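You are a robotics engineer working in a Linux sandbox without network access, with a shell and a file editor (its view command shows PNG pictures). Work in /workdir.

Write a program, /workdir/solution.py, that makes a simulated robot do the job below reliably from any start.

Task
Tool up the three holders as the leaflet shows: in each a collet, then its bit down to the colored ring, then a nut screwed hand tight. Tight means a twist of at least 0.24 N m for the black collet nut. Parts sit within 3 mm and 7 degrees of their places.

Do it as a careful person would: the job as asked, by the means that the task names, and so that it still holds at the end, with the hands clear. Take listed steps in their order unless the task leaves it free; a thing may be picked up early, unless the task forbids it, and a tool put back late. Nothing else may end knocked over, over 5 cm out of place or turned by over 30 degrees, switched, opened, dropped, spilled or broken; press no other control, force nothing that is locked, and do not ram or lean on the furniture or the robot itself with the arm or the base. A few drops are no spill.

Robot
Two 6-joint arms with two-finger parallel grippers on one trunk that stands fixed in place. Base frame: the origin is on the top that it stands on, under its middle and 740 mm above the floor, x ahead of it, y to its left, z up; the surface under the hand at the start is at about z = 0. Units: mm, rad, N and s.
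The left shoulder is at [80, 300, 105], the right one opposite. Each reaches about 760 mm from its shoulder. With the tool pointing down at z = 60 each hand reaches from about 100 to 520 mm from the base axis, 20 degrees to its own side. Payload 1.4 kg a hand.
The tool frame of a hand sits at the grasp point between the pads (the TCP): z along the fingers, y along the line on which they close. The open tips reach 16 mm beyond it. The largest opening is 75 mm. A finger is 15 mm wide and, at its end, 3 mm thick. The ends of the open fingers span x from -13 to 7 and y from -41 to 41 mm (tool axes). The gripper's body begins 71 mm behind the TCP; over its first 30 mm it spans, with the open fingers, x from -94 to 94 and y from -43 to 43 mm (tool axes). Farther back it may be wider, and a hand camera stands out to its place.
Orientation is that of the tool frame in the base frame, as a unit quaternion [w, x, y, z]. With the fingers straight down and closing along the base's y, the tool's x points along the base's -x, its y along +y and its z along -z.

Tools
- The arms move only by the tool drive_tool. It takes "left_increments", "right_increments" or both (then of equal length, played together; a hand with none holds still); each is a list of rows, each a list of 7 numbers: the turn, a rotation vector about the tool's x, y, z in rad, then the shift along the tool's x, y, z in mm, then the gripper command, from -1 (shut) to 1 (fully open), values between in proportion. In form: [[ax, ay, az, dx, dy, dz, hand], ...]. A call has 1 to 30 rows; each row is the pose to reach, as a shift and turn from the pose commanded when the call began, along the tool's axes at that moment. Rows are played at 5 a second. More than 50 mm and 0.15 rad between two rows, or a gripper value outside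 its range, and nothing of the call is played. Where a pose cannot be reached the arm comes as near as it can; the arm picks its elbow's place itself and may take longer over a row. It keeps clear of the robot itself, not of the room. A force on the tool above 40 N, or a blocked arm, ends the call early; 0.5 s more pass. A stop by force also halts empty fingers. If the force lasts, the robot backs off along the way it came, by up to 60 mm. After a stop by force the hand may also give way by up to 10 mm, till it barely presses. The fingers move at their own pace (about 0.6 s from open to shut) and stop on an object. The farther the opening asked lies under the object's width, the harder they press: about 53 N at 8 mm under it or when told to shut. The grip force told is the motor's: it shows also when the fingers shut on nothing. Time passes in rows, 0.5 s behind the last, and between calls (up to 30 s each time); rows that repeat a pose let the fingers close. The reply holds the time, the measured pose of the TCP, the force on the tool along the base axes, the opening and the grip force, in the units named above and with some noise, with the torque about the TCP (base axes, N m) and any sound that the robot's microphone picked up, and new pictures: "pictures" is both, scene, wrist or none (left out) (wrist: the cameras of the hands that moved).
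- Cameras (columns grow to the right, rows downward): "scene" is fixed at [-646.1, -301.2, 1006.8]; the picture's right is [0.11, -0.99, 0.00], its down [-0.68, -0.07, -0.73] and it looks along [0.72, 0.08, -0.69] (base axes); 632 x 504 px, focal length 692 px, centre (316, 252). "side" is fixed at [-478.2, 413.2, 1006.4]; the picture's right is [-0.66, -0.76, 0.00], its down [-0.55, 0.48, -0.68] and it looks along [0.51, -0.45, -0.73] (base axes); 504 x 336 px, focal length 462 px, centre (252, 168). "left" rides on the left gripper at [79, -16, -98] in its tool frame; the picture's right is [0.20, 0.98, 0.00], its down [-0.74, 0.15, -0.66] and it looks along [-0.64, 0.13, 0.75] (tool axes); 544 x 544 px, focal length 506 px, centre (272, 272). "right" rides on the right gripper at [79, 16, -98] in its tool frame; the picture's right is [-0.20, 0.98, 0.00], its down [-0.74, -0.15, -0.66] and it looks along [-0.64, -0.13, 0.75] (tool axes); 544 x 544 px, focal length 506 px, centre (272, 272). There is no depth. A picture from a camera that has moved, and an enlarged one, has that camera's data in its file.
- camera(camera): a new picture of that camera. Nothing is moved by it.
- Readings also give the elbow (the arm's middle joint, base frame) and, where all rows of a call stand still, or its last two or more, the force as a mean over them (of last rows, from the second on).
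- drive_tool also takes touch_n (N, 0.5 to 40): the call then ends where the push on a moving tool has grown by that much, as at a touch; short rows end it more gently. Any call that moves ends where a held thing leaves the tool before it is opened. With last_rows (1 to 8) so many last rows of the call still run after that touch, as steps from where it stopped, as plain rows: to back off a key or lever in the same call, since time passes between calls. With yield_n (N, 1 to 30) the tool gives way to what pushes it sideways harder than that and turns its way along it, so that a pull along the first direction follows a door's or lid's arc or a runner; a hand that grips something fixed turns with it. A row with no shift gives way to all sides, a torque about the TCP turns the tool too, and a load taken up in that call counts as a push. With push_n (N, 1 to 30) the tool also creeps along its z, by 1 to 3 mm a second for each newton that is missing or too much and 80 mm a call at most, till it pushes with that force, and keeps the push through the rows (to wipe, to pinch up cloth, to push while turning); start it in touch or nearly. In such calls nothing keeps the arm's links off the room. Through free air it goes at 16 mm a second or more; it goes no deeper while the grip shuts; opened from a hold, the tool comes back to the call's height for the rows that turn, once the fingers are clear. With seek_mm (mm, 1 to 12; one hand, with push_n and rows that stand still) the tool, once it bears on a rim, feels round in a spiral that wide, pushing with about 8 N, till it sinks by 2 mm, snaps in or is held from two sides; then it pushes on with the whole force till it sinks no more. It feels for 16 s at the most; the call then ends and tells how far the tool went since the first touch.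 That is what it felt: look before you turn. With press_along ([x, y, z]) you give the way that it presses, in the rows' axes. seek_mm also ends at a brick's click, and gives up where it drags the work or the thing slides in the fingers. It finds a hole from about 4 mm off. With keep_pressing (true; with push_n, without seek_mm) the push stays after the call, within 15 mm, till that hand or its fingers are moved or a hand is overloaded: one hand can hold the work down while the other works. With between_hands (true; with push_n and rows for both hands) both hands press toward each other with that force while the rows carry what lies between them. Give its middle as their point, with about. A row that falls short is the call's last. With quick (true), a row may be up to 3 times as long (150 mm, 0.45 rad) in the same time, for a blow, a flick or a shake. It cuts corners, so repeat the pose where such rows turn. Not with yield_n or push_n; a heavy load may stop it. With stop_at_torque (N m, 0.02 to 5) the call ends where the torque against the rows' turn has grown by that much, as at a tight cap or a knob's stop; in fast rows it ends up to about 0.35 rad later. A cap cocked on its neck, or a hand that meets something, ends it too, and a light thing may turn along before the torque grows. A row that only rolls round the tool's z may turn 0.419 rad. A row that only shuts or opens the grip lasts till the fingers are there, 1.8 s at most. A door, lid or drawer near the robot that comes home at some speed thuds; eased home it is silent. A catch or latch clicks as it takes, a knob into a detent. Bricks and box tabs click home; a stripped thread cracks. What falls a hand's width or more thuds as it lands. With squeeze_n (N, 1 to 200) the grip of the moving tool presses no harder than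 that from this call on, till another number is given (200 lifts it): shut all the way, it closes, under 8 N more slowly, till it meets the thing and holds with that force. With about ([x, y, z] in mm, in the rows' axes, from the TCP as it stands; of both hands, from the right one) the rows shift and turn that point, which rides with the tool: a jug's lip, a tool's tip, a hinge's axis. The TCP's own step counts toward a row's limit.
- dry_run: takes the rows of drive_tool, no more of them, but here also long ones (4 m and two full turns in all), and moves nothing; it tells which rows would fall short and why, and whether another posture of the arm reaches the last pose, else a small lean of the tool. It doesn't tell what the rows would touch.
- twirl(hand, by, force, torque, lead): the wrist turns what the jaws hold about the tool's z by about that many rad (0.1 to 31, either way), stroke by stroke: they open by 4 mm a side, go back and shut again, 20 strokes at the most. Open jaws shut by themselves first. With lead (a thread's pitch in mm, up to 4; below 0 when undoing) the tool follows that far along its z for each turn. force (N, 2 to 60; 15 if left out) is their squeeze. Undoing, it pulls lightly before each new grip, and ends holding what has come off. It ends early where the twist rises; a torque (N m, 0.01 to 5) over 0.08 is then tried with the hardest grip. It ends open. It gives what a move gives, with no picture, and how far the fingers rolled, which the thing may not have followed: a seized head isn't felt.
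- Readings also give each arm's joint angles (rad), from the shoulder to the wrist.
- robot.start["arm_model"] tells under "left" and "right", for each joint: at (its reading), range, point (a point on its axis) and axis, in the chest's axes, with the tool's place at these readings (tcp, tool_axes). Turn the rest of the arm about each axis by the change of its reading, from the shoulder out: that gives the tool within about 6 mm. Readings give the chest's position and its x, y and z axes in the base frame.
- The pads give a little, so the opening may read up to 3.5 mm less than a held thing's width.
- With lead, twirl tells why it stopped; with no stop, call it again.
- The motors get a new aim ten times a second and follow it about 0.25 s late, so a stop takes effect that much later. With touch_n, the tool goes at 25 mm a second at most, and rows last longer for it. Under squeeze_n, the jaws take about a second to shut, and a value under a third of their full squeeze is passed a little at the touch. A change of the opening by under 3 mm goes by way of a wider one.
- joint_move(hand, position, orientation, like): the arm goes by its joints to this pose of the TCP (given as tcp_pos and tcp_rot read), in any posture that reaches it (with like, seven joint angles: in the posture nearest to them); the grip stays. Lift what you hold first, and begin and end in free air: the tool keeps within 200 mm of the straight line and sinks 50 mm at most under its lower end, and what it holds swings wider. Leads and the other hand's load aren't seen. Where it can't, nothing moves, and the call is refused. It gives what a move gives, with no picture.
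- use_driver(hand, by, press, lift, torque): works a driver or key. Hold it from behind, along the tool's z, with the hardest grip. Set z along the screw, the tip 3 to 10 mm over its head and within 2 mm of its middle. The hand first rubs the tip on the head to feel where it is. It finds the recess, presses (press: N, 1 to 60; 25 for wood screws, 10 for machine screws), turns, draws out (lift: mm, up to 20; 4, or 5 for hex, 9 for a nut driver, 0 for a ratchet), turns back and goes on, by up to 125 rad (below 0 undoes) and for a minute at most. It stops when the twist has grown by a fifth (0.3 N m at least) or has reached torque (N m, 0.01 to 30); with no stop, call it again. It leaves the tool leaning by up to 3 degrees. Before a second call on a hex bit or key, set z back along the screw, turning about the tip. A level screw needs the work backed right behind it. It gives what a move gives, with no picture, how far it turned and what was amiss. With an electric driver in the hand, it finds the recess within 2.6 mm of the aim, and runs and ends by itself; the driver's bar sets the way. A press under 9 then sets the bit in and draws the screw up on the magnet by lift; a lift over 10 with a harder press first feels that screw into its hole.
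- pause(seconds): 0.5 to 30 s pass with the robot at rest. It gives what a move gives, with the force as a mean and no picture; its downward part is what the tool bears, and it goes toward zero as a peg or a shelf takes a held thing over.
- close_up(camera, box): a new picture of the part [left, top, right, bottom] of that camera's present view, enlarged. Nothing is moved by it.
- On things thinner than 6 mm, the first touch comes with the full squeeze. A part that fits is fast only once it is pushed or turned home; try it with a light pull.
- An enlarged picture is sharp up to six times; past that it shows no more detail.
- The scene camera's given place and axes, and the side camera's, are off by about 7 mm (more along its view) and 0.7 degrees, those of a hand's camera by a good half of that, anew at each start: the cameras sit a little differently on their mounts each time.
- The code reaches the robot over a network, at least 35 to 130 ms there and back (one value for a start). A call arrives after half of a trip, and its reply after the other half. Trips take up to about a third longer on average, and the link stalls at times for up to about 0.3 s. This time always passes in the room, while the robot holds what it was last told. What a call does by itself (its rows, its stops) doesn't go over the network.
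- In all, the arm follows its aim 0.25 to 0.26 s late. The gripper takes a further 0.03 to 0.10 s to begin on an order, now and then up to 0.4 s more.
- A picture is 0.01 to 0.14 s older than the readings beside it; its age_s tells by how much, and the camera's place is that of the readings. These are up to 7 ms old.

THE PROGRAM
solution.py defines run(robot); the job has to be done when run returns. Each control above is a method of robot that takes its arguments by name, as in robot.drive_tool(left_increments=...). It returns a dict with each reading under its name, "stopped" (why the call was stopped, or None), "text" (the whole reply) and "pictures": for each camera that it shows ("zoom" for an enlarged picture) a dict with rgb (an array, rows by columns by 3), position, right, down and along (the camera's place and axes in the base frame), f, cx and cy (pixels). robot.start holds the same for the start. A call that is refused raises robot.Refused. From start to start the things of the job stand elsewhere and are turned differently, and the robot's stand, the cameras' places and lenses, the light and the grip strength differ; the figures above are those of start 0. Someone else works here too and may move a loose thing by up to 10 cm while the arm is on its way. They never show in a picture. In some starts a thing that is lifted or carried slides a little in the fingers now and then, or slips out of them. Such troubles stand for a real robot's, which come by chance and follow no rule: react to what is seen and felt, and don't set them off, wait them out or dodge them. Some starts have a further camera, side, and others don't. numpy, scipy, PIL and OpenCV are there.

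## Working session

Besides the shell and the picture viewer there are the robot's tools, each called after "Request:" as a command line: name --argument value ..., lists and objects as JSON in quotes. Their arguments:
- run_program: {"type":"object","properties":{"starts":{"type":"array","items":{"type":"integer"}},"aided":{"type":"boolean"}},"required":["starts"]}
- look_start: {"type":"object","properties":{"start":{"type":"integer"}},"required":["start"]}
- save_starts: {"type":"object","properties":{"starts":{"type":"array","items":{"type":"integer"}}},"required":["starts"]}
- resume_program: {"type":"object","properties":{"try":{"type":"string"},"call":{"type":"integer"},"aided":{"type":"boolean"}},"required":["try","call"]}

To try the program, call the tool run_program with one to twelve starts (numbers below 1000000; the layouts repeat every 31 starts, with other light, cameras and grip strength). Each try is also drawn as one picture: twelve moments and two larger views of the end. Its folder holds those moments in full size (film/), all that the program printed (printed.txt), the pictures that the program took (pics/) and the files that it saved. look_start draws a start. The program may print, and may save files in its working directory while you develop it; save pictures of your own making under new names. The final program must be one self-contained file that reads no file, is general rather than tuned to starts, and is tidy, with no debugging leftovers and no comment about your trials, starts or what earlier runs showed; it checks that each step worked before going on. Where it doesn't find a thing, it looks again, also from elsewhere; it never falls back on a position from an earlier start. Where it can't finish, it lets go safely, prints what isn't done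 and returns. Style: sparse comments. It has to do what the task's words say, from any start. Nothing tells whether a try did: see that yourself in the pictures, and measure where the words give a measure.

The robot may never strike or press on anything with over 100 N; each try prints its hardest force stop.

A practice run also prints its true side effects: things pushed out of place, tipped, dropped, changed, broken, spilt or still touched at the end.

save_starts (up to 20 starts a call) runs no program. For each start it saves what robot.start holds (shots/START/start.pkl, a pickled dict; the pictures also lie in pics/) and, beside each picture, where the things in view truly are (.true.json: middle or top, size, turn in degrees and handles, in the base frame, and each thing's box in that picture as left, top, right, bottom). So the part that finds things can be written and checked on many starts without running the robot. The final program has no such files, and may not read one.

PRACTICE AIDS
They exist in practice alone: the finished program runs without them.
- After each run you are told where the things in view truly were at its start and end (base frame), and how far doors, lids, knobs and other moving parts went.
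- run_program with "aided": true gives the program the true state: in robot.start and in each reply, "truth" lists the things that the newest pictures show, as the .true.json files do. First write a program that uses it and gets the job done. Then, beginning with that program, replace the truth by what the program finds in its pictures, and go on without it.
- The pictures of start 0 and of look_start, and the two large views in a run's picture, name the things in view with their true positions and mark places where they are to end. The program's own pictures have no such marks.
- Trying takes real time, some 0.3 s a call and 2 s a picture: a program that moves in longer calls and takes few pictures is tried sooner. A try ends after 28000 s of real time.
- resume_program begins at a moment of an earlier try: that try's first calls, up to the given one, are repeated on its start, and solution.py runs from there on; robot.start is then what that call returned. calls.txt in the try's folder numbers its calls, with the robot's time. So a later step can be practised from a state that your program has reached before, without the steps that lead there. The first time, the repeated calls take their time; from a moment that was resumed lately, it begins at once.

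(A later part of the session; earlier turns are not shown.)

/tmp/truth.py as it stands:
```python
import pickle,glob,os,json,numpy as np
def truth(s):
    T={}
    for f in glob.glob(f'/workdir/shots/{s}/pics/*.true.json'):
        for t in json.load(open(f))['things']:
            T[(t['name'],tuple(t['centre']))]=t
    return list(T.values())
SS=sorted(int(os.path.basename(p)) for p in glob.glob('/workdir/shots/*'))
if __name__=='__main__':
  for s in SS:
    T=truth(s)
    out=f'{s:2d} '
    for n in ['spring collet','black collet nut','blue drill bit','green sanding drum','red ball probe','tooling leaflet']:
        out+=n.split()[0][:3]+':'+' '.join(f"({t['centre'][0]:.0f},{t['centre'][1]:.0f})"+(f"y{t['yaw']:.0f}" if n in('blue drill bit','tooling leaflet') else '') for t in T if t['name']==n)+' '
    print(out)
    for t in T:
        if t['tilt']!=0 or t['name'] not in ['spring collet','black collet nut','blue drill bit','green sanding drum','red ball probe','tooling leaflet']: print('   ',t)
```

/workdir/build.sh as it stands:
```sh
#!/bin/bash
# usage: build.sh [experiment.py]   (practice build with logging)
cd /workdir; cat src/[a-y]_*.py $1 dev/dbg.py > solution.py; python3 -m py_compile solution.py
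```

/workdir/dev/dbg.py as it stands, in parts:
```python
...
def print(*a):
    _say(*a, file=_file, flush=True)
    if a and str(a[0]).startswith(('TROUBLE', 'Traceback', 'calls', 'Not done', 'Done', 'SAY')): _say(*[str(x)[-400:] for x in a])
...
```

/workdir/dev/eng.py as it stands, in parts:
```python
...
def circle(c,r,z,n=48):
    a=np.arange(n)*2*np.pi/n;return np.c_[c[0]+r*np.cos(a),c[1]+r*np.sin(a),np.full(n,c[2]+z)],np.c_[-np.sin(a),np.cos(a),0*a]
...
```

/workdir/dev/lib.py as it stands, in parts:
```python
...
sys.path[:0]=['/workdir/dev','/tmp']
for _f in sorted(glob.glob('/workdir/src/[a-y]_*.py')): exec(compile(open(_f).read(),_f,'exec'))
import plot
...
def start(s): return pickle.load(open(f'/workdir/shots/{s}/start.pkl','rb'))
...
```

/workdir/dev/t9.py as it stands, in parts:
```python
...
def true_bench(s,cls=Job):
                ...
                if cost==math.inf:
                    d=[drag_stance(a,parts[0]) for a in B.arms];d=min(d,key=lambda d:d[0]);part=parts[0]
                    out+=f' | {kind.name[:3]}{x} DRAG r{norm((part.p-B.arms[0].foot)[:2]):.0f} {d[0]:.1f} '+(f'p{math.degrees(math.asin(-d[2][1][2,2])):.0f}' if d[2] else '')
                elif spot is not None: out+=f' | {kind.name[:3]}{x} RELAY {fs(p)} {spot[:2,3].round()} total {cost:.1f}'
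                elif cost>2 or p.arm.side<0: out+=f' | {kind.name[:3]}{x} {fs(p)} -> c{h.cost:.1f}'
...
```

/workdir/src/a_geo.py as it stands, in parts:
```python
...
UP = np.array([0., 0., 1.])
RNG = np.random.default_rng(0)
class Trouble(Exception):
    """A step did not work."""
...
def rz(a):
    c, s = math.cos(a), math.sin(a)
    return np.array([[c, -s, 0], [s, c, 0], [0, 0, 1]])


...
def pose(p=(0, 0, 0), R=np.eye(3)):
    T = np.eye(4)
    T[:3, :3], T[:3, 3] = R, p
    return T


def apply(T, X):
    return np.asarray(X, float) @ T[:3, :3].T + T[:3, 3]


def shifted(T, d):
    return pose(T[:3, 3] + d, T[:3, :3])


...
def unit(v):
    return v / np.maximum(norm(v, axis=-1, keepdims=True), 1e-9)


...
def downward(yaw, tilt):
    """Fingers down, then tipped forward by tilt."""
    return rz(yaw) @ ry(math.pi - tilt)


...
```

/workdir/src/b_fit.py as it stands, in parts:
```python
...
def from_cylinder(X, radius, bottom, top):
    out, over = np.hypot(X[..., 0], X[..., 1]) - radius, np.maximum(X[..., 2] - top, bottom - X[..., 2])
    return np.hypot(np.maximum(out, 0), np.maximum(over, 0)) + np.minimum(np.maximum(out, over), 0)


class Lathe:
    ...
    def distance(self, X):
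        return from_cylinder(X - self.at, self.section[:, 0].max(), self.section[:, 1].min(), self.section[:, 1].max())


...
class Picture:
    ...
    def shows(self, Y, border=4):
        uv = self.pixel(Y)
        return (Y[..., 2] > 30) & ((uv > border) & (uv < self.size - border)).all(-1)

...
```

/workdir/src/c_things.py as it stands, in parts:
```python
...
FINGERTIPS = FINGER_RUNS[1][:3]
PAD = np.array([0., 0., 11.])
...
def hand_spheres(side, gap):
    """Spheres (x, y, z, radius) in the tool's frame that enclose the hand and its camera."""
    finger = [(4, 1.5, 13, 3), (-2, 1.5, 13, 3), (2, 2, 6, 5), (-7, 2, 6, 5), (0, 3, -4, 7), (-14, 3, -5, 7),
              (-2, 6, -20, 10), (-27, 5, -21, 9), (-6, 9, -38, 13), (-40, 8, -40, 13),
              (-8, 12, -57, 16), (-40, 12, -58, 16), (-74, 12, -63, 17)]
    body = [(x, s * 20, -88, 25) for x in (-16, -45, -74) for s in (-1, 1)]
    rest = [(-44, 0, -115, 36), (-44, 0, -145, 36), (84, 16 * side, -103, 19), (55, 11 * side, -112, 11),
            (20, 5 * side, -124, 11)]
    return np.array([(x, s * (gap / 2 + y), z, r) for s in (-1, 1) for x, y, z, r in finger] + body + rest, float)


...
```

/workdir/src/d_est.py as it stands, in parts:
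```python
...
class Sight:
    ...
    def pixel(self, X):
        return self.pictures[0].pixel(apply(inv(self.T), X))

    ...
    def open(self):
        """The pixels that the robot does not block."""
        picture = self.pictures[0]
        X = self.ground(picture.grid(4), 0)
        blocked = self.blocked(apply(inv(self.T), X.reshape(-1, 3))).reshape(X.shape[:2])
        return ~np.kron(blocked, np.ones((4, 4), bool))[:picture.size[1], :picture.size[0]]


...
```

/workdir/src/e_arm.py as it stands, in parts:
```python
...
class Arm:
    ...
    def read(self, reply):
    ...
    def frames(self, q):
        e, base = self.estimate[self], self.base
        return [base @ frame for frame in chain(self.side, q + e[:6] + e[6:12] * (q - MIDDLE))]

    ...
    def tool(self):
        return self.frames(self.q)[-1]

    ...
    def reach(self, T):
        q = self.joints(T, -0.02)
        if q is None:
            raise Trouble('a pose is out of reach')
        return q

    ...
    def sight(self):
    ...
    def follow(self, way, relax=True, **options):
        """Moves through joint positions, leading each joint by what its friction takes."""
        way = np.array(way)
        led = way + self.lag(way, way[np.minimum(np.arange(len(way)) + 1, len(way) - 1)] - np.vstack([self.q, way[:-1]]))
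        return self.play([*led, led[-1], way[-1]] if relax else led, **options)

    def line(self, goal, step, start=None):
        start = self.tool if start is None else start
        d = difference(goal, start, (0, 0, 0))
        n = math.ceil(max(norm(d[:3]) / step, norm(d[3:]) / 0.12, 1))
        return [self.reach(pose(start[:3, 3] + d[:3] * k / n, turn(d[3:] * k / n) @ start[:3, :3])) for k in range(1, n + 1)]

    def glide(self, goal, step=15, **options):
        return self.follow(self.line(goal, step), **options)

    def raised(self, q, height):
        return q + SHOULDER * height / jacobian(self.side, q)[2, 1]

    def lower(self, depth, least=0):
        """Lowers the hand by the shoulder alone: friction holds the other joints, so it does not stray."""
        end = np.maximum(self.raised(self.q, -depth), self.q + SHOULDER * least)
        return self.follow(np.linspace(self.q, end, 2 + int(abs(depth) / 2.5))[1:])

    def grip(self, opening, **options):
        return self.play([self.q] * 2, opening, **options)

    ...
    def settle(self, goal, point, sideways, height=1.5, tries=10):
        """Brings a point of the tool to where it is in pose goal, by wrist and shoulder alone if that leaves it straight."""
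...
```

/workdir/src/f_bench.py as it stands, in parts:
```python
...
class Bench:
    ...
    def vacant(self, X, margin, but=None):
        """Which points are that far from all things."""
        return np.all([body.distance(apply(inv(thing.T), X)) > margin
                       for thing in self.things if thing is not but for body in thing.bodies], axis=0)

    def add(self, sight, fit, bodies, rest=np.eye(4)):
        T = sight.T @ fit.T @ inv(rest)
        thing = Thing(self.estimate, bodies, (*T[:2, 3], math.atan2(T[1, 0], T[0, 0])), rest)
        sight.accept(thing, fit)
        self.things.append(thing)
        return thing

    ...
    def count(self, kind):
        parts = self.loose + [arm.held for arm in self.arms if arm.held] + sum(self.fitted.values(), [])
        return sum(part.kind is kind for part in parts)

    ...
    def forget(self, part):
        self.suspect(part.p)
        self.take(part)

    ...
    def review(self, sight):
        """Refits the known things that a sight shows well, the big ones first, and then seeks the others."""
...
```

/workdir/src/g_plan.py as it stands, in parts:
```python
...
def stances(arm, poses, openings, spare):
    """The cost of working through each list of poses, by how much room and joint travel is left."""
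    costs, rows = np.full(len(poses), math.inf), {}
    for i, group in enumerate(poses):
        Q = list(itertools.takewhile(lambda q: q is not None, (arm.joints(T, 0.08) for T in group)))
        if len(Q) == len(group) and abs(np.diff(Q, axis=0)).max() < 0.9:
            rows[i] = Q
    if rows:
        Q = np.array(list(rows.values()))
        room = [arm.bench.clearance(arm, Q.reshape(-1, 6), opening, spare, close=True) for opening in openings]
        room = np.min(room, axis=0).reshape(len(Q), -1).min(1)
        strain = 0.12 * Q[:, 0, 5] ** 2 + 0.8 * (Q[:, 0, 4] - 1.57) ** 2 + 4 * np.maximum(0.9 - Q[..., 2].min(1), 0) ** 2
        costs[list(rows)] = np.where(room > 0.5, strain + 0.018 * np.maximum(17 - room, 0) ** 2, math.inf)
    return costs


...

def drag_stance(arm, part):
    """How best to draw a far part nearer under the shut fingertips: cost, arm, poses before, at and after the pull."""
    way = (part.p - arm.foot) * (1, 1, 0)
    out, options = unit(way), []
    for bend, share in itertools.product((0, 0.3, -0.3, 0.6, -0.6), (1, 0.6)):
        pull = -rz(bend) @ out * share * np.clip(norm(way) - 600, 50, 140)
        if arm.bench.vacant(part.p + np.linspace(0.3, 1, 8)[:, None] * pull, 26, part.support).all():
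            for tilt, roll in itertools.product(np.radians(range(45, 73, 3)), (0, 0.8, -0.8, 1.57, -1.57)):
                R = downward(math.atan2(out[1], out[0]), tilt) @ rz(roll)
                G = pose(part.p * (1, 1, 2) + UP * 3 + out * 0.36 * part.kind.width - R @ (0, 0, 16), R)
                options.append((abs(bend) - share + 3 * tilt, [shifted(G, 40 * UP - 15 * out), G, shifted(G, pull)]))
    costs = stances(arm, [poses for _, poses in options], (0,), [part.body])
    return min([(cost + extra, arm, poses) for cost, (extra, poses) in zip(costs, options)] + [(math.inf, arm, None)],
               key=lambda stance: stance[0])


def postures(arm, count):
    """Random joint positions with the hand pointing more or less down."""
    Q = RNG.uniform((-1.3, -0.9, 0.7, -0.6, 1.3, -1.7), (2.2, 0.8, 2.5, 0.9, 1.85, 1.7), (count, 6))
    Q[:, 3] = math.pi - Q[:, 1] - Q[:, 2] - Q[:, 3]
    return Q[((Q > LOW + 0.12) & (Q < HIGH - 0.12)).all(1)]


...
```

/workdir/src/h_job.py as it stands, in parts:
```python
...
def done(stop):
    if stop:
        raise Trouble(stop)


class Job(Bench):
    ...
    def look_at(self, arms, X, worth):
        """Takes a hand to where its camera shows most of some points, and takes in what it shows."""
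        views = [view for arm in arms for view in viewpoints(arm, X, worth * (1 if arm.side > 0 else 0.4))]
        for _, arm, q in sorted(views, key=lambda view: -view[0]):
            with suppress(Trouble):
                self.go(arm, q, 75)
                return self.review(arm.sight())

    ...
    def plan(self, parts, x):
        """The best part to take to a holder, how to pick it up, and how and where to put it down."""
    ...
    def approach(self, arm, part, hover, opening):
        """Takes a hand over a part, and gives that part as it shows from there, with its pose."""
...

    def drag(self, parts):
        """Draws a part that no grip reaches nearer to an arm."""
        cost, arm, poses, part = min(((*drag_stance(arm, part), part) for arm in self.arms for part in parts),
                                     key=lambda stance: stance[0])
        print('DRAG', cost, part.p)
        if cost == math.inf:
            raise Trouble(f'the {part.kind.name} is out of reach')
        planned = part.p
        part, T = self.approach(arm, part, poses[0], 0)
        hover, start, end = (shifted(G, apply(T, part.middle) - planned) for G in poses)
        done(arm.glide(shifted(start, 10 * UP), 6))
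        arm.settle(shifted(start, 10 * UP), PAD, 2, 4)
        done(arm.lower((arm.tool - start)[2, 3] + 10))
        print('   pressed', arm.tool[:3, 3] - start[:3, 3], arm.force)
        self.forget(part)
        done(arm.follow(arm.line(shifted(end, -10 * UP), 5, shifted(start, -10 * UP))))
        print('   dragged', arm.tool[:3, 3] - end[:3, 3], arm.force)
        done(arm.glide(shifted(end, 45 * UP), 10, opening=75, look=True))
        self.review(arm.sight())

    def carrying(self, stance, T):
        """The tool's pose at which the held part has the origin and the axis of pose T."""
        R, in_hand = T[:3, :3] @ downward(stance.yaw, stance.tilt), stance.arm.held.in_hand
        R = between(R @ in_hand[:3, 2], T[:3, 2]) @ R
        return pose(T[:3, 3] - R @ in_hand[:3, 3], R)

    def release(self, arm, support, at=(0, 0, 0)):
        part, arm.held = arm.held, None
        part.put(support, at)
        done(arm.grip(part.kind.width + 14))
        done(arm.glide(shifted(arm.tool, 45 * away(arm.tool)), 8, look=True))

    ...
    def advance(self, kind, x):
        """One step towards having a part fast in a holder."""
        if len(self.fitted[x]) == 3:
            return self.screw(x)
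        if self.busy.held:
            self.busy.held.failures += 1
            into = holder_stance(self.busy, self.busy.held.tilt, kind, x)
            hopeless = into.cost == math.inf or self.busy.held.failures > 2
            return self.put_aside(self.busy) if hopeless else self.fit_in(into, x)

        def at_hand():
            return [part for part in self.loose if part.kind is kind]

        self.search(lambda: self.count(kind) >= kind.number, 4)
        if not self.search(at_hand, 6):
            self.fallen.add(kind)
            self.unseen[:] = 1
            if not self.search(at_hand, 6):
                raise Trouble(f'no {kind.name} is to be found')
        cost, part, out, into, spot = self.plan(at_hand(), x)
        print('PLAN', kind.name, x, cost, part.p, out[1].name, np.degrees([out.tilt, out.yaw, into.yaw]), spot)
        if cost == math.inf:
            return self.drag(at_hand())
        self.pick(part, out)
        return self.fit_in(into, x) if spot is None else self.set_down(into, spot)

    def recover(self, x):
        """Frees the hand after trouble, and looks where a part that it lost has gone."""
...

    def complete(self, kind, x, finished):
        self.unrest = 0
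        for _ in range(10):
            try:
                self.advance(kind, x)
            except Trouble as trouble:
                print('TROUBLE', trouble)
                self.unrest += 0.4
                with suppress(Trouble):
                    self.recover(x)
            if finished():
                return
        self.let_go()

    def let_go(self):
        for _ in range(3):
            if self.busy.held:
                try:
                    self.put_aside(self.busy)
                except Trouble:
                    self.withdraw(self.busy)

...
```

```bash
cd /workdir/dev; cat > t21.py <<'E'
from t9 import *
from an3 import reading
import glob
ims=[]
for s in [1,3,7,9,13,20,24,26,14,17]:
    S=start(s);B=true_bench(s)
    for cam in B.cameras:
        P=Picture(S['pictures'][cam.name])
        for A in B.arms:
            T=inv(P.pose)@A.tool;c=apply(T,(60,10*A.side,-100));uv=P.pixel(c)
            side=abs(unit(c)@T[:3,1])
            if P.shows(c,45) and side>.55:
                k=5;im=cv2.resize((255*(cv2.getRectSubPix(P.rgb,(70,70),tuple(map(float,uv-.5)))/255)**.6).astype(np.uint8),None,fx=k,fy=k,interpolation=cv2.INTER_CUBIC)
                for x,y,z,r in hand_spheres(A.side,75)[-3:]:
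                    p=apply(T,(x,y,z));cv2.circle(im,tuple(((P.pixel(p)-uv+35)*k).astype(int).tolist()),int(r*P.f/p[2]*k),(0,255,0))
                p=apply(T,(79,16*A.side,-98));cv2.circle(im,tuple(((P.pixel(p)-uv+35)*k).astype(int).tolist()),2,(255,0,0))
                ims.append((side,im))
ims=[i for _,i in sorted(ims,key=lambda a:-a[0])][:4];print(len(ims))
cv2.imwrite('/workdir/v/cam.png',np.hstack(ims)[...,::-1])
E
python3 t21.py; ls /workdir/runs/021_start8/film
```

```text
4
00_0s.png
01_6s.png
02_15s.png
03_32s.png
04_39s.png
05_45s.png
06_50s.png
07_56s.png
08_62s.png
09_73s.png
10_78s.png
11_80s.png
```

View /workdir/v/cam.png

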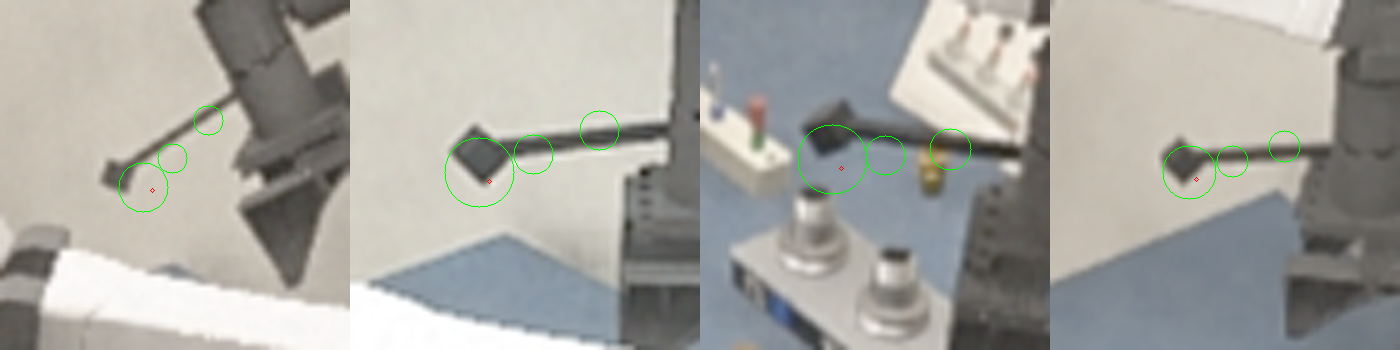

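```bash
cd /workdir; cat > /tmp/ed.py <<'E'
def sub(f,a,b,n=1):
    f='/workdir/src/'+f if '/' not in f else f
    s=open(f).read(); assert s.count(a)==n,(f,a,s.count(a)); open(f,'w').write(s.replace(a,b))
def block(f,a,b,new):
    f='/workdir/src/'+f if '/' not in f else f
    s=open(f).read(); assert s.count(a)==1,(a,s.count(a)); i=s.index(a); j=s.index(b,i) if b else len(s); open(f,'w').write(s[:i]+new+s[j:])
C,D,E_,F,G,H='c_things.py d_est.py e_arm.py f_bench.py g_plan.py h_job.py'.split()
E
PYTHONPATH=/tmp python3 - <<'E'
from ed import *
sub(C,'''(84, 16 * side, -103, 19), (55, 11 * side, -112, 11),
            (20, 5 * side, -124, 11)]''','''(88, 18 * side, -109, 17), (55, 12 * side, -116, 11),
            (20, 6 * side, -123, 11)]''')
block(G,'def drag_stance','def postures','''def drag_stances(arm, part):
    """Ways to draw a far part nearer: cost, arm, opening, and the poses before, at and after the pull.

    The very fingertips pinch it, rolled to keep the camera off the table; farther out they can only press on its top."""
    way, width, top = (part.p - arm.foot) * (1, 1, 0), part.kind.width, part.p * (1, 1, 2)
    out, ways = unit(way), {0: [], width + 14: []}
    for tilt, roll in itertools.product(np.radians(np.arange(46, 70, 1.5)), (0, 0.2, -0.2, 0.4, -0.4, 1.57, -1.57)):
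        R = downward(math.atan2(out[1], out[0]), tilt) @ rz(roll)
        if abs(roll) > 1:
            ways[0].append((8 + 3 * tilt, pose(top + UP * 3 + out * 0.3 * width - R @ (0, 0, 16), R), -0.9 * width * out))
            continue
        for over, bend, length in itertools.product((5, 1), (0, 0.5, -0.5), (norm(way) - 610, 45)):
            G = pose(top - UP * (4 + width * abs(R[2, 1]) / 2) + out * over - R @ FINGERTIPS[0], R)
            ways[width + 14].append((abs(bend) - 0.2 * over - length / 50, G, -rz(bend) @ out * max(length, 45) + 4 * UP))
    for opening, options in ways.items():
        options = [(extra, [shifted(G, 25 * UP - 50 * out), G, shifted(G, pull)]) for extra, G, pull in options
                   if arm.bench.vacant(part.p + np.linspace(0.3, 1, 6)[:, None] * pull, 26, part.support).all()]
        costs = stances(arm, [poses for _, poses in options], (opening,), [part.body])
        yield from ((cost + extra + arm.handicap, arm, opening, poses) for cost, (extra, poses) in zip(costs, options))


''')
block(H,'    def drag(','    def carrying','''    def drag(self, parts):
        """Draws a part that no grip reaches nearer to an arm."""
        ways = [(*way, part) for arm in self.arms for part in parts for way in drag_stances(arm, part) if way[0] < math.inf]
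        if not ways:
            raise Trouble(f'the {parts[0].kind.name} is out of reach')
        cost, arm, opening, poses, part = min(ways, key=lambda way: way[0])
        print('DRAG', cost, part.p, opening, norm((part.p - arm.foot)[:2]), np.degrees(np.arccos(-poses[0][2, 2])), poses[0][2, 1])
        if arm not in part.support.seen_by:
            self.look_at([arm], part.p + RNG.normal(size=(30, 3)) * (25, 25, 0), np.ones(30))
            return part.support.seen_by.add(arm)
        planned = part.p
        part, T = self.approach(arm, part, poses[0], opening)
        hover, start, end = (shifted(G, apply(T, part.middle) - planned) for G in poses)
        above = arm.frames(arm.raised(arm.reach(start), 11))[-1]
        done(arm.glide(above, 6))
        arm.settle(above, PAD, 2, 3, 6)
        done(arm.lower((arm.tool - start)[2, 3] + (0 if opening else 8)))
        self.forget(part)
        if opening:
            arm.settle(start, PAD, 2, 1.3, 5)
            done(arm.grip(0))
            print('   pinched', arm.tool[:3, 3] - start[:3, 3], arm.force, arm.gap)
            done(arm.glide(end, 6))
            done(arm.grip(opening))
        else:
            done(arm.follow([arm.raised(q, -50) for q in arm.line(end, 4, start)]))
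        print('   dragged', arm.tool[:3, 3] - end[:3, 3], arm.force)
        done(arm.glide(shifted(end, hover[:3, 3] - start[:3, 3] + 10 * UP), 6, look=True))
        self.review(arm.sight())

''')
s=open('/workdir/dev/t9.py').read()
i=s.index("                    d=[drag_stance");j=s.index("                elif spot")
s=s[:i]+"""                    part=parts[0];d=min((w for a in B.arms for w in drag_stances(a,part)),key=lambda d:d[0])
                    out+=f' | {kind.name[:3]}{x} DRAG r{norm((part.p-B.arms[0].foot)[:2]):.0f} {d[0]:.1f} o{d[2]} t{math.degrees(math.acos(-d[3][1][2,2])):.0f} i{d[3][1][2,1]:.2f} pull {(d[3][2]-d[3][1])[:3,3].round()}'
"""+s[j:]
open('/workdir/dev/t9.py','w').write(s)
E
cd dev; python3 t9.py 8 12 16 18 27 29 | cut -c1-400; grep -E "PLAN|DRAG" ../runs/018_start29/log.txt | head -5
```

```text
 8 | nut85 DRAG r742 11.9 o0 t66 i0.91 pull [-30.  10.   0.] 6s
12 | col0 l t24 c0.6 -> c0.6 | red85 r t47 c2.1 -> c0.8 [-85 l t16 110] [0 l t31 83] | nut85 DRAG r723 11.4 o0 t58 i0.85 pull [-30.  -8.   0.] [85 l t37 34] 7s
16 | red85 r t47 c2.1 -> c0.8 [-85 l t24 138] | nut0 l t37 c1.0 -> c0.7 [0 l t31 110] | nut85 r t51 c4.7 -> c3.2 [85 l t42 41] 8s
18 | nut85 r t51 c5.2 -> c0.9 8s
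27 | nut85 DRAG r714 2.1 o49 t56 i0.32 pull [-45.   1.   4.] 6s
29 | col85 r t24 c3.5 -> c0.1 7s
PLAN collet -85 0.0023648694544895874 [277.66 -30.74  15.5 ] right [ 8. 60. 48.] None
PLAN collet 0 0.02914834802194407 [ 152.15 -195.72   15.5 ] right [ 8. 24. 24.] None
PLAN collet 85 inf [ 203.72 -152.81   15.5 ] right [   0. -180.   12.] None
DRAG inf [ 203.72 -152.81   15.5 ]
PLAN collet 85 inf [ 203.72 -152.81   15.5 ] right [   0. -180.   12.] None
```

View /workdir/shots/29/pics/000_scene.png

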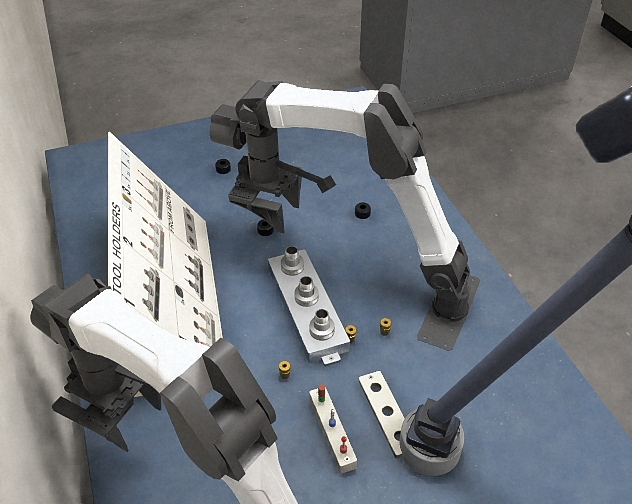

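```bash
cd /workdir; PYTHONPATH=/tmp python3 - <<'E'
from ed import *
sub('b_fit.py','''        return from_cylinder(X - self.at, self.section[:, 0].max(), self.section[:, 1].min(), self.section[:, 1].max())
''','''        r, z = self.section.T
        shoulder, X = z[r > r.max() - 0.5].max(), X - self.at
        return np.minimum(from_cylinder(X, r.max(), z.min(), shoulder),
                          from_cylinder(X, r[z > shoulder].max(initial=0), z.min(), z.max()))
''')
sub(H,'''        if arm not in part.support.seen_by:
            self.look_at([arm], part.p + RNG.normal(size=(30, 3)) * (25, 25, 0), np.ones(30))
            return part.support.seen_by.add(arm)
''','')
sub(H,'''        cost, part, out, into, spot = self.plan(at_hand(), x)
''','''        cost, part, out, into, spot = self.plan(at_hand(), x)
        if cost == math.inf:
            X = np.vstack([part.p + RNG.normal(size=(30, 3)) * (25, 25, 0) for part in at_hand()])
            self.look_at(self.arms, X, np.ones(len(X)))
            if not at_hand():
                return None
            cost, part, out, into, spot = self.plan(at_hand(), x)
''')
block(H,'    def complete(','    def let_go','''    def complete(self, kind, x, finished):
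        self.unrest = 0
        for _ in range(24):
            try:
                self.advance(kind, x)
            except Trouble as trouble:
                print('TROUBLE', trouble)
                self.unrest += 0.4
                with suppress(Trouble):
                    self.recover(x)
            if finished() or self.unrest > 4.5:
                break
        self.let_go()

''')
sub(G,'np.where(room > 0.5, strain','np.where(room > 0.5 - min(arm.bench.unrest, 2.5), strain')
E
cd dev; python3 t9.py 29 6 25 0 | cut -c1-400; cd ..; ./build.sh
```

```text
29 | col85 r t24 c3.5 -> c0.1 8s
 6 | col85 r t8 c4.4 -> c0.0 12s
25 8s
 0 10s
```

Request:
run_program --starts '[39,43,27,29,18,16]'

```text
start 39: the program ran to its end; ended at 904 s after 405 calls; force stops 0; side effects: none; picture: runs/022_start39/film.png
truly, at the start (base frame, mm): spring collet middle [325.0, 123.0, 16.0], turned 78.0 degrees; spring collet middle [563.0, -103.0, 16.0], turned -84.0 degrees; spring collet middle [269.0, 215.0, 16.0], turned -154.0 degrees; blue drill bit middle [297.0, 42.0, 36.0], turned -45.0 degrees; green sanding drum middle [332.0, 7.0, 33.0], turned -45.0 degrees; red ball probe middle [262.0, 78.0, 34.0], turned -45.0 degrees; black collet nut middle [324.0, -221.0, 11.0], turned 44.0 degrees; black collet nut middle [762.0, -541.0, 11.0], turned 108.0 degrees; black collet nut middle [634.0, -260.0, 11.0], turned -31.0 degrees; tooling leaflet middle [626.0, 52.0, 133.0], turned -51.0 degrees
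truly, at the end (base frame, mm): spring collet middle [392.0, -124.0, 73.0], turned 41.0 degrees; spring collet middle [453.0, -184.0, 73.0], turned -96.0 degrees; spring collet middle [512.0, -244.0, 72.0], turned 146.0 degrees; blue drill bit middle [392.0, -123.0, 98.0], turned -60.0 degrees; green sanding drum middle [453.0, -184.0, 95.0], turned 11.0 degrees; red ball probe middle [513.0, -245.0, 96.0], turned -180.0 degrees; black collet nut middle [392.0, -124.0, 81.0], turned 35.0 degrees; black collet nut middle [513.0, -244.0, 81.0], turned 153.0 degrees; black collet nut middle [453.0, -184.0, 81.0], turned -64.0 degrees
calls 405 time 903.5

start 43: the program ran to its end; ended at 1245 s after 665 calls; force stops 0; side effects: none; picture: runs/022_start43/film.png
truly, at the start (base frame, mm): spring collet middle [64.0, 69.0, 16.0], turned -9.0 degrees; spring collet middle [283.0, 260.0, 16.0], turned 152.0 degrees; spring collet middle [252.0, 141.0, 16.0], turned 175.0 degrees; blue drill bit middle [230.0, 90.0, 36.0], turned 0.0 degrees; green sanding drum middle [280.0, 90.0, 33.0], turned 0.0 degrees; red ball probe middle [180.0, 90.0, 34.0], turned 0.0 degrees; black collet nut middle [398.0, -80.0, 11.0], turned 9.0 degrees; black collet nut middle [557.0, -75.0, 11.0], turned -88.0 degrees; black collet nut middle [758.0, -110.0, 11.0], turned -53.0 degrees; tooling leaflet middle [554.0, 256.0, 133.0], turned 18.0 degrees
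truly, at the end (base frame, mm): spring collet middle [500.0, 40.0, 72.0], turned 84.0 degrees; spring collet middle [585.0, 40.0, 72.0], turned 146.0 degrees; spring collet middle [415.0, 40.0, 72.0], turned 152.0 degrees; blue drill bit middle [415.0, 40.0, 98.0], turned -35.0 degrees; green sanding drum middle [500.0, 40.0, 95.0], turned 35.0 degrees; red ball probe middle [584.0, 40.0, 96.0], turned 36.0 degrees; black collet nut middle [500.0, 40.0, 81.0], turned -15.0 degrees; black collet nut middle [415.0, 40.0, 81.0], turned -86.0 degrees; black collet nut middle [585.0, 40.0, 81.0], turned -34.0 degrees; tooling leaflet middle [554.0, 256.0, 133.0], turned 18.0 degrees
TROUBLE the collet lies otherwise than it seemed to
calls 665 time 1245.1

start 27: the program ran to its end; ended at 891 s after 448 calls; force stops 0; side effects: none; picture: runs/022_start27/film.png
truly, at the start (base frame, mm): spring collet middle [256.0, 212.0, 16.0], turned -113.0 degrees; spring collet middle [179.0, 52.0, 16.0], turned -115.0 degrees; spring collet middle [336.0, -293.0, 16.0], turned 137.0 degrees; blue drill bit middle [297.0, 42.0, 36.0], turned -45.0 degrees; green sanding drum middle [332.0, 7.0, 33.0], turned -45.0 degrees; red ball probe middle [262.0, 78.0, 34.0], turned -45.0 degrees; black collet nut middle [652.0, -407.0, 11.0], turned -58.0 degrees; black collet nut middle [774.0, -319.0, 11.0], turned -58.0 degrees; black collet nut middle [414.0, -408.0, 11.0], turned 4.0 degrees; tooling leaflet middle [665.0, -12.0, 133.0], turned -32.0 degrees
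truly, at the end (base frame, mm): spring collet middle [453.0, -184.0, 72.0], turned -172.0 degrees; spring collet middle [512.0, -244.0, 72.0], turned 151.0 degrees; spring collet middle [392.0, -124.0, 73.0], turned 161.0 degrees; blue drill bit middle [392.0, -123.0, 98.0], turned -61.0 degrees; green sanding drum middle [452.0, -184.0, 95.0], turned 12.0 degrees; red ball probe middle [512.0, -244.0, 96.0], turned -168.0 degrees; black collet nut middle [453.0, -184.0, 81.0], turned -56.0 degrees; black collet nut middle [513.0, -244.0, 81.0], turned -110.0 degrees; black collet nut middle [392.0, -124.0, 81.0], turned 18.0 degrees
TROUBLE the nut is not where it was
calls 448 time 890.5

start 29: the program ran to its end; ended at 894 s after 386 calls; force stops 0; side effects: none; picture: runs/022_start29/film.png
truly, at the start (base frame, mm): spring collet middle [278.0, -25.0, 16.0], turned -95.0 degrees; spring collet middle [152.0, -191.0, 16.0], turned -171.0 degrees; spring collet middle [204.0, -148.0, 16.0], turned 69.0 degrees; blue drill bit middle [156.0, 42.0, 36.0], turned -45.0 degrees; green sanding drum middle [191.0, 7.0, 33.0], turned -45.0 degrees; red ball probe middle [120.0, 78.0, 34.0], turned -45.0 degrees; black collet nut middle [676.0, -486.0, 11.0], turned -43.0 degrees; black collet nut middle [317.0, -480.0, 11.0], turned 137.0 degrees; black collet nut middle [486.0, -342.0, 11.0], turned -26.0 degrees; tooling leaflet middle [566.0, -83.0, 133.0], turned -53.0 degrees
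truly, at the end (base frame, mm): spring collet middle [251.0, -124.0, 73.0], turned -107.0 degrees; spring collet middle [311.0, -184.0, 72.0], turned -170.0 degrees; spring collet middle [371.0, -244.0, 73.0], turned 75.0 degrees; blue drill bit middle [251.0, -124.0, 98.0], turned -107.0 degrees; green sanding drum middle [310.0, -184.0, 95.0], turned -157.0 degrees; red ball probe middle [371.0, -244.0, 96.0], turned -168.0 degrees; black collet nut middle [371.0, -244.0, 81.0], turned -39.0 degrees; black collet nut middle [251.0, -124.0, 81.0], turned -147.0 degrees; black collet nut middle [311.0, -184.0, 81.0], turned -14.0 degrees
TROUBLE the arm fell short
TROUBLE the nut is not where it was
TROUBLE the nut is not where it was
calls 386 time 893.5

start 18: the program ran to its end; ended at 871 s after 404 calls; force stops 0; side effects: none; picture: runs/022_start18/film.png
truly, at the start (base frame, mm): spring collet middle [414.0, 21.0, 16.0], turned 133.0 degrees; spring collet middle [278.0, -211.0, 16.0], turned -29.0 degrees; spring collet middle [452.0, -25.0, 16.0], turned 135.0 degrees; blue drill bit middle [262.0, 78.0, 36.0], turned -45.0 degrees; green sanding drum middle [297.0, 42.0, 33.0], turned -45.0 degrees; red ball probe middle [226.0, 113.0, 34.0], turned -45.0 degrees; black collet nut middle [723.0, -485.0, 11.0], turned 23.0 degrees; black collet nut middle [327.0, -185.0, 11.0], turned 171.0 degrees; black collet nut middle [490.0, -371.0, 11.0], turned -162.0 degrees; tooling leaflet middle [587.0, 95.0, 133.0], turned -51.0 degrees
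truly, at the end (base frame, mm): spring collet middle [477.0, -208.0, 73.0], turned 109.0 degrees; spring collet middle [357.0, -88.0, 72.0], turned -17.0 degrees; spring collet middle [417.0, -148.0, 72.0], turned 134.0 degrees; blue drill bit middle [357.0, -88.0, 98.0], turned -120.0 degrees; green sanding drum middle [417.0, -148.0, 95.0], turned 10.0 degrees; red ball probe middle [477.0, -208.0, 96.0], turned -168.0 degrees; black collet nut middle [477.0, -209.0, 81.0], turned 63.0 degrees; black collet nut middle [417.0, -148.0, 81.0], turned 160.0 degrees; black collet nut middle [357.0, -88.0, 81.0], turned -135.0 degrees
calls 404 time 870.8

start 16: the program ran to its end; ended at 1124 s after 643 calls; force stops 0; side effects: none; picture: runs/022_start16/film.png
truly, at the start (base frame, mm): spring collet middle [224.0, -81.0, 16.0], turned -73.0 degrees; spring collet middle [373.0, 145.0, 16.0], turned 145.0 degrees; spring collet middle [255.0, 171.0, 16.0], turned 107.0 degrees; blue drill bit middle [230.0, 90.0, 36.0], turned 0.0 degrees; green sanding drum middle [280.0, 90.0, 33.0], turned 0.0 degrees; red ball probe middle [180.0, 90.0, 34.0], turned 0.0 degrees; black collet nut middle [507.0, 119.0, 11.0], turned 51.0 degrees; black collet nut middle [505.0, -68.0, 11.0], turned -4.0 degrees; black collet nut middle [679.0, -13.0, 11.0], turned 95.0 degrees; tooling leaflet middle [528.0, 348.0, 133.0], turned 0.0 degrees
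truly, at the end (base frame, mm): spring collet middle [415.0, 40.0, 72.0], turned -72.0 degrees; spring collet middle [585.0, 40.0, 73.0], turned 118.0 degrees; spring collet middle [500.0, 40.0, 72.0], turned 56.0 degrees; blue drill bit middle [415.0, 39.0, 98.0], turned -36.0 degrees; green sanding drum middle [500.0, 40.0, 95.0], turned 37.0 degrees; red ball probe middle [585.0, 39.0, 96.0], turned 37.0 degrees; black collet nut middle [500.0, 40.0, 81.0], turned 63.0 degrees; black collet nut middle [415.0, 40.0, 81.0], turned -3.0 degrees; black collet nut middle [585.0, 40.0, 81.0], turned 100.0 degrees; tooling leaflet middle [528.0, 348.0, 133.0], turned 0.0 degrees
TROUBLE the collet is not where it was
calls 643 time 1124.2
```

```bash
cd /workdir && ls && wc -l src/*.py solution.py && cat build.sh && ls -d */ | head -50
```

```text
__pycache__
build.sh
dev
old
pics
runs
shots
solution.py
src
start0
v
   138 src/a_geo.py
   250 src/b_fit.py
   115 src/c_things.py
   222 src/d_est.py
   235 src/e_arm.py
   313 src/f_bench.py
   182 src/g_plan.py
   528 src/h_job.py
  2075 solution.py
  4058 total
#!/bin/bash
# usage: build.sh [experiment.py]   (practice build with logging)
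cd /workdir; cat src/[a-y]_*.py $1 dev/dbg.py > solution.py; python3 -m py_compile solution.py
__pycache__/
dev/
old/
pics/
runs/
shots/
src/
start0/
v/
```

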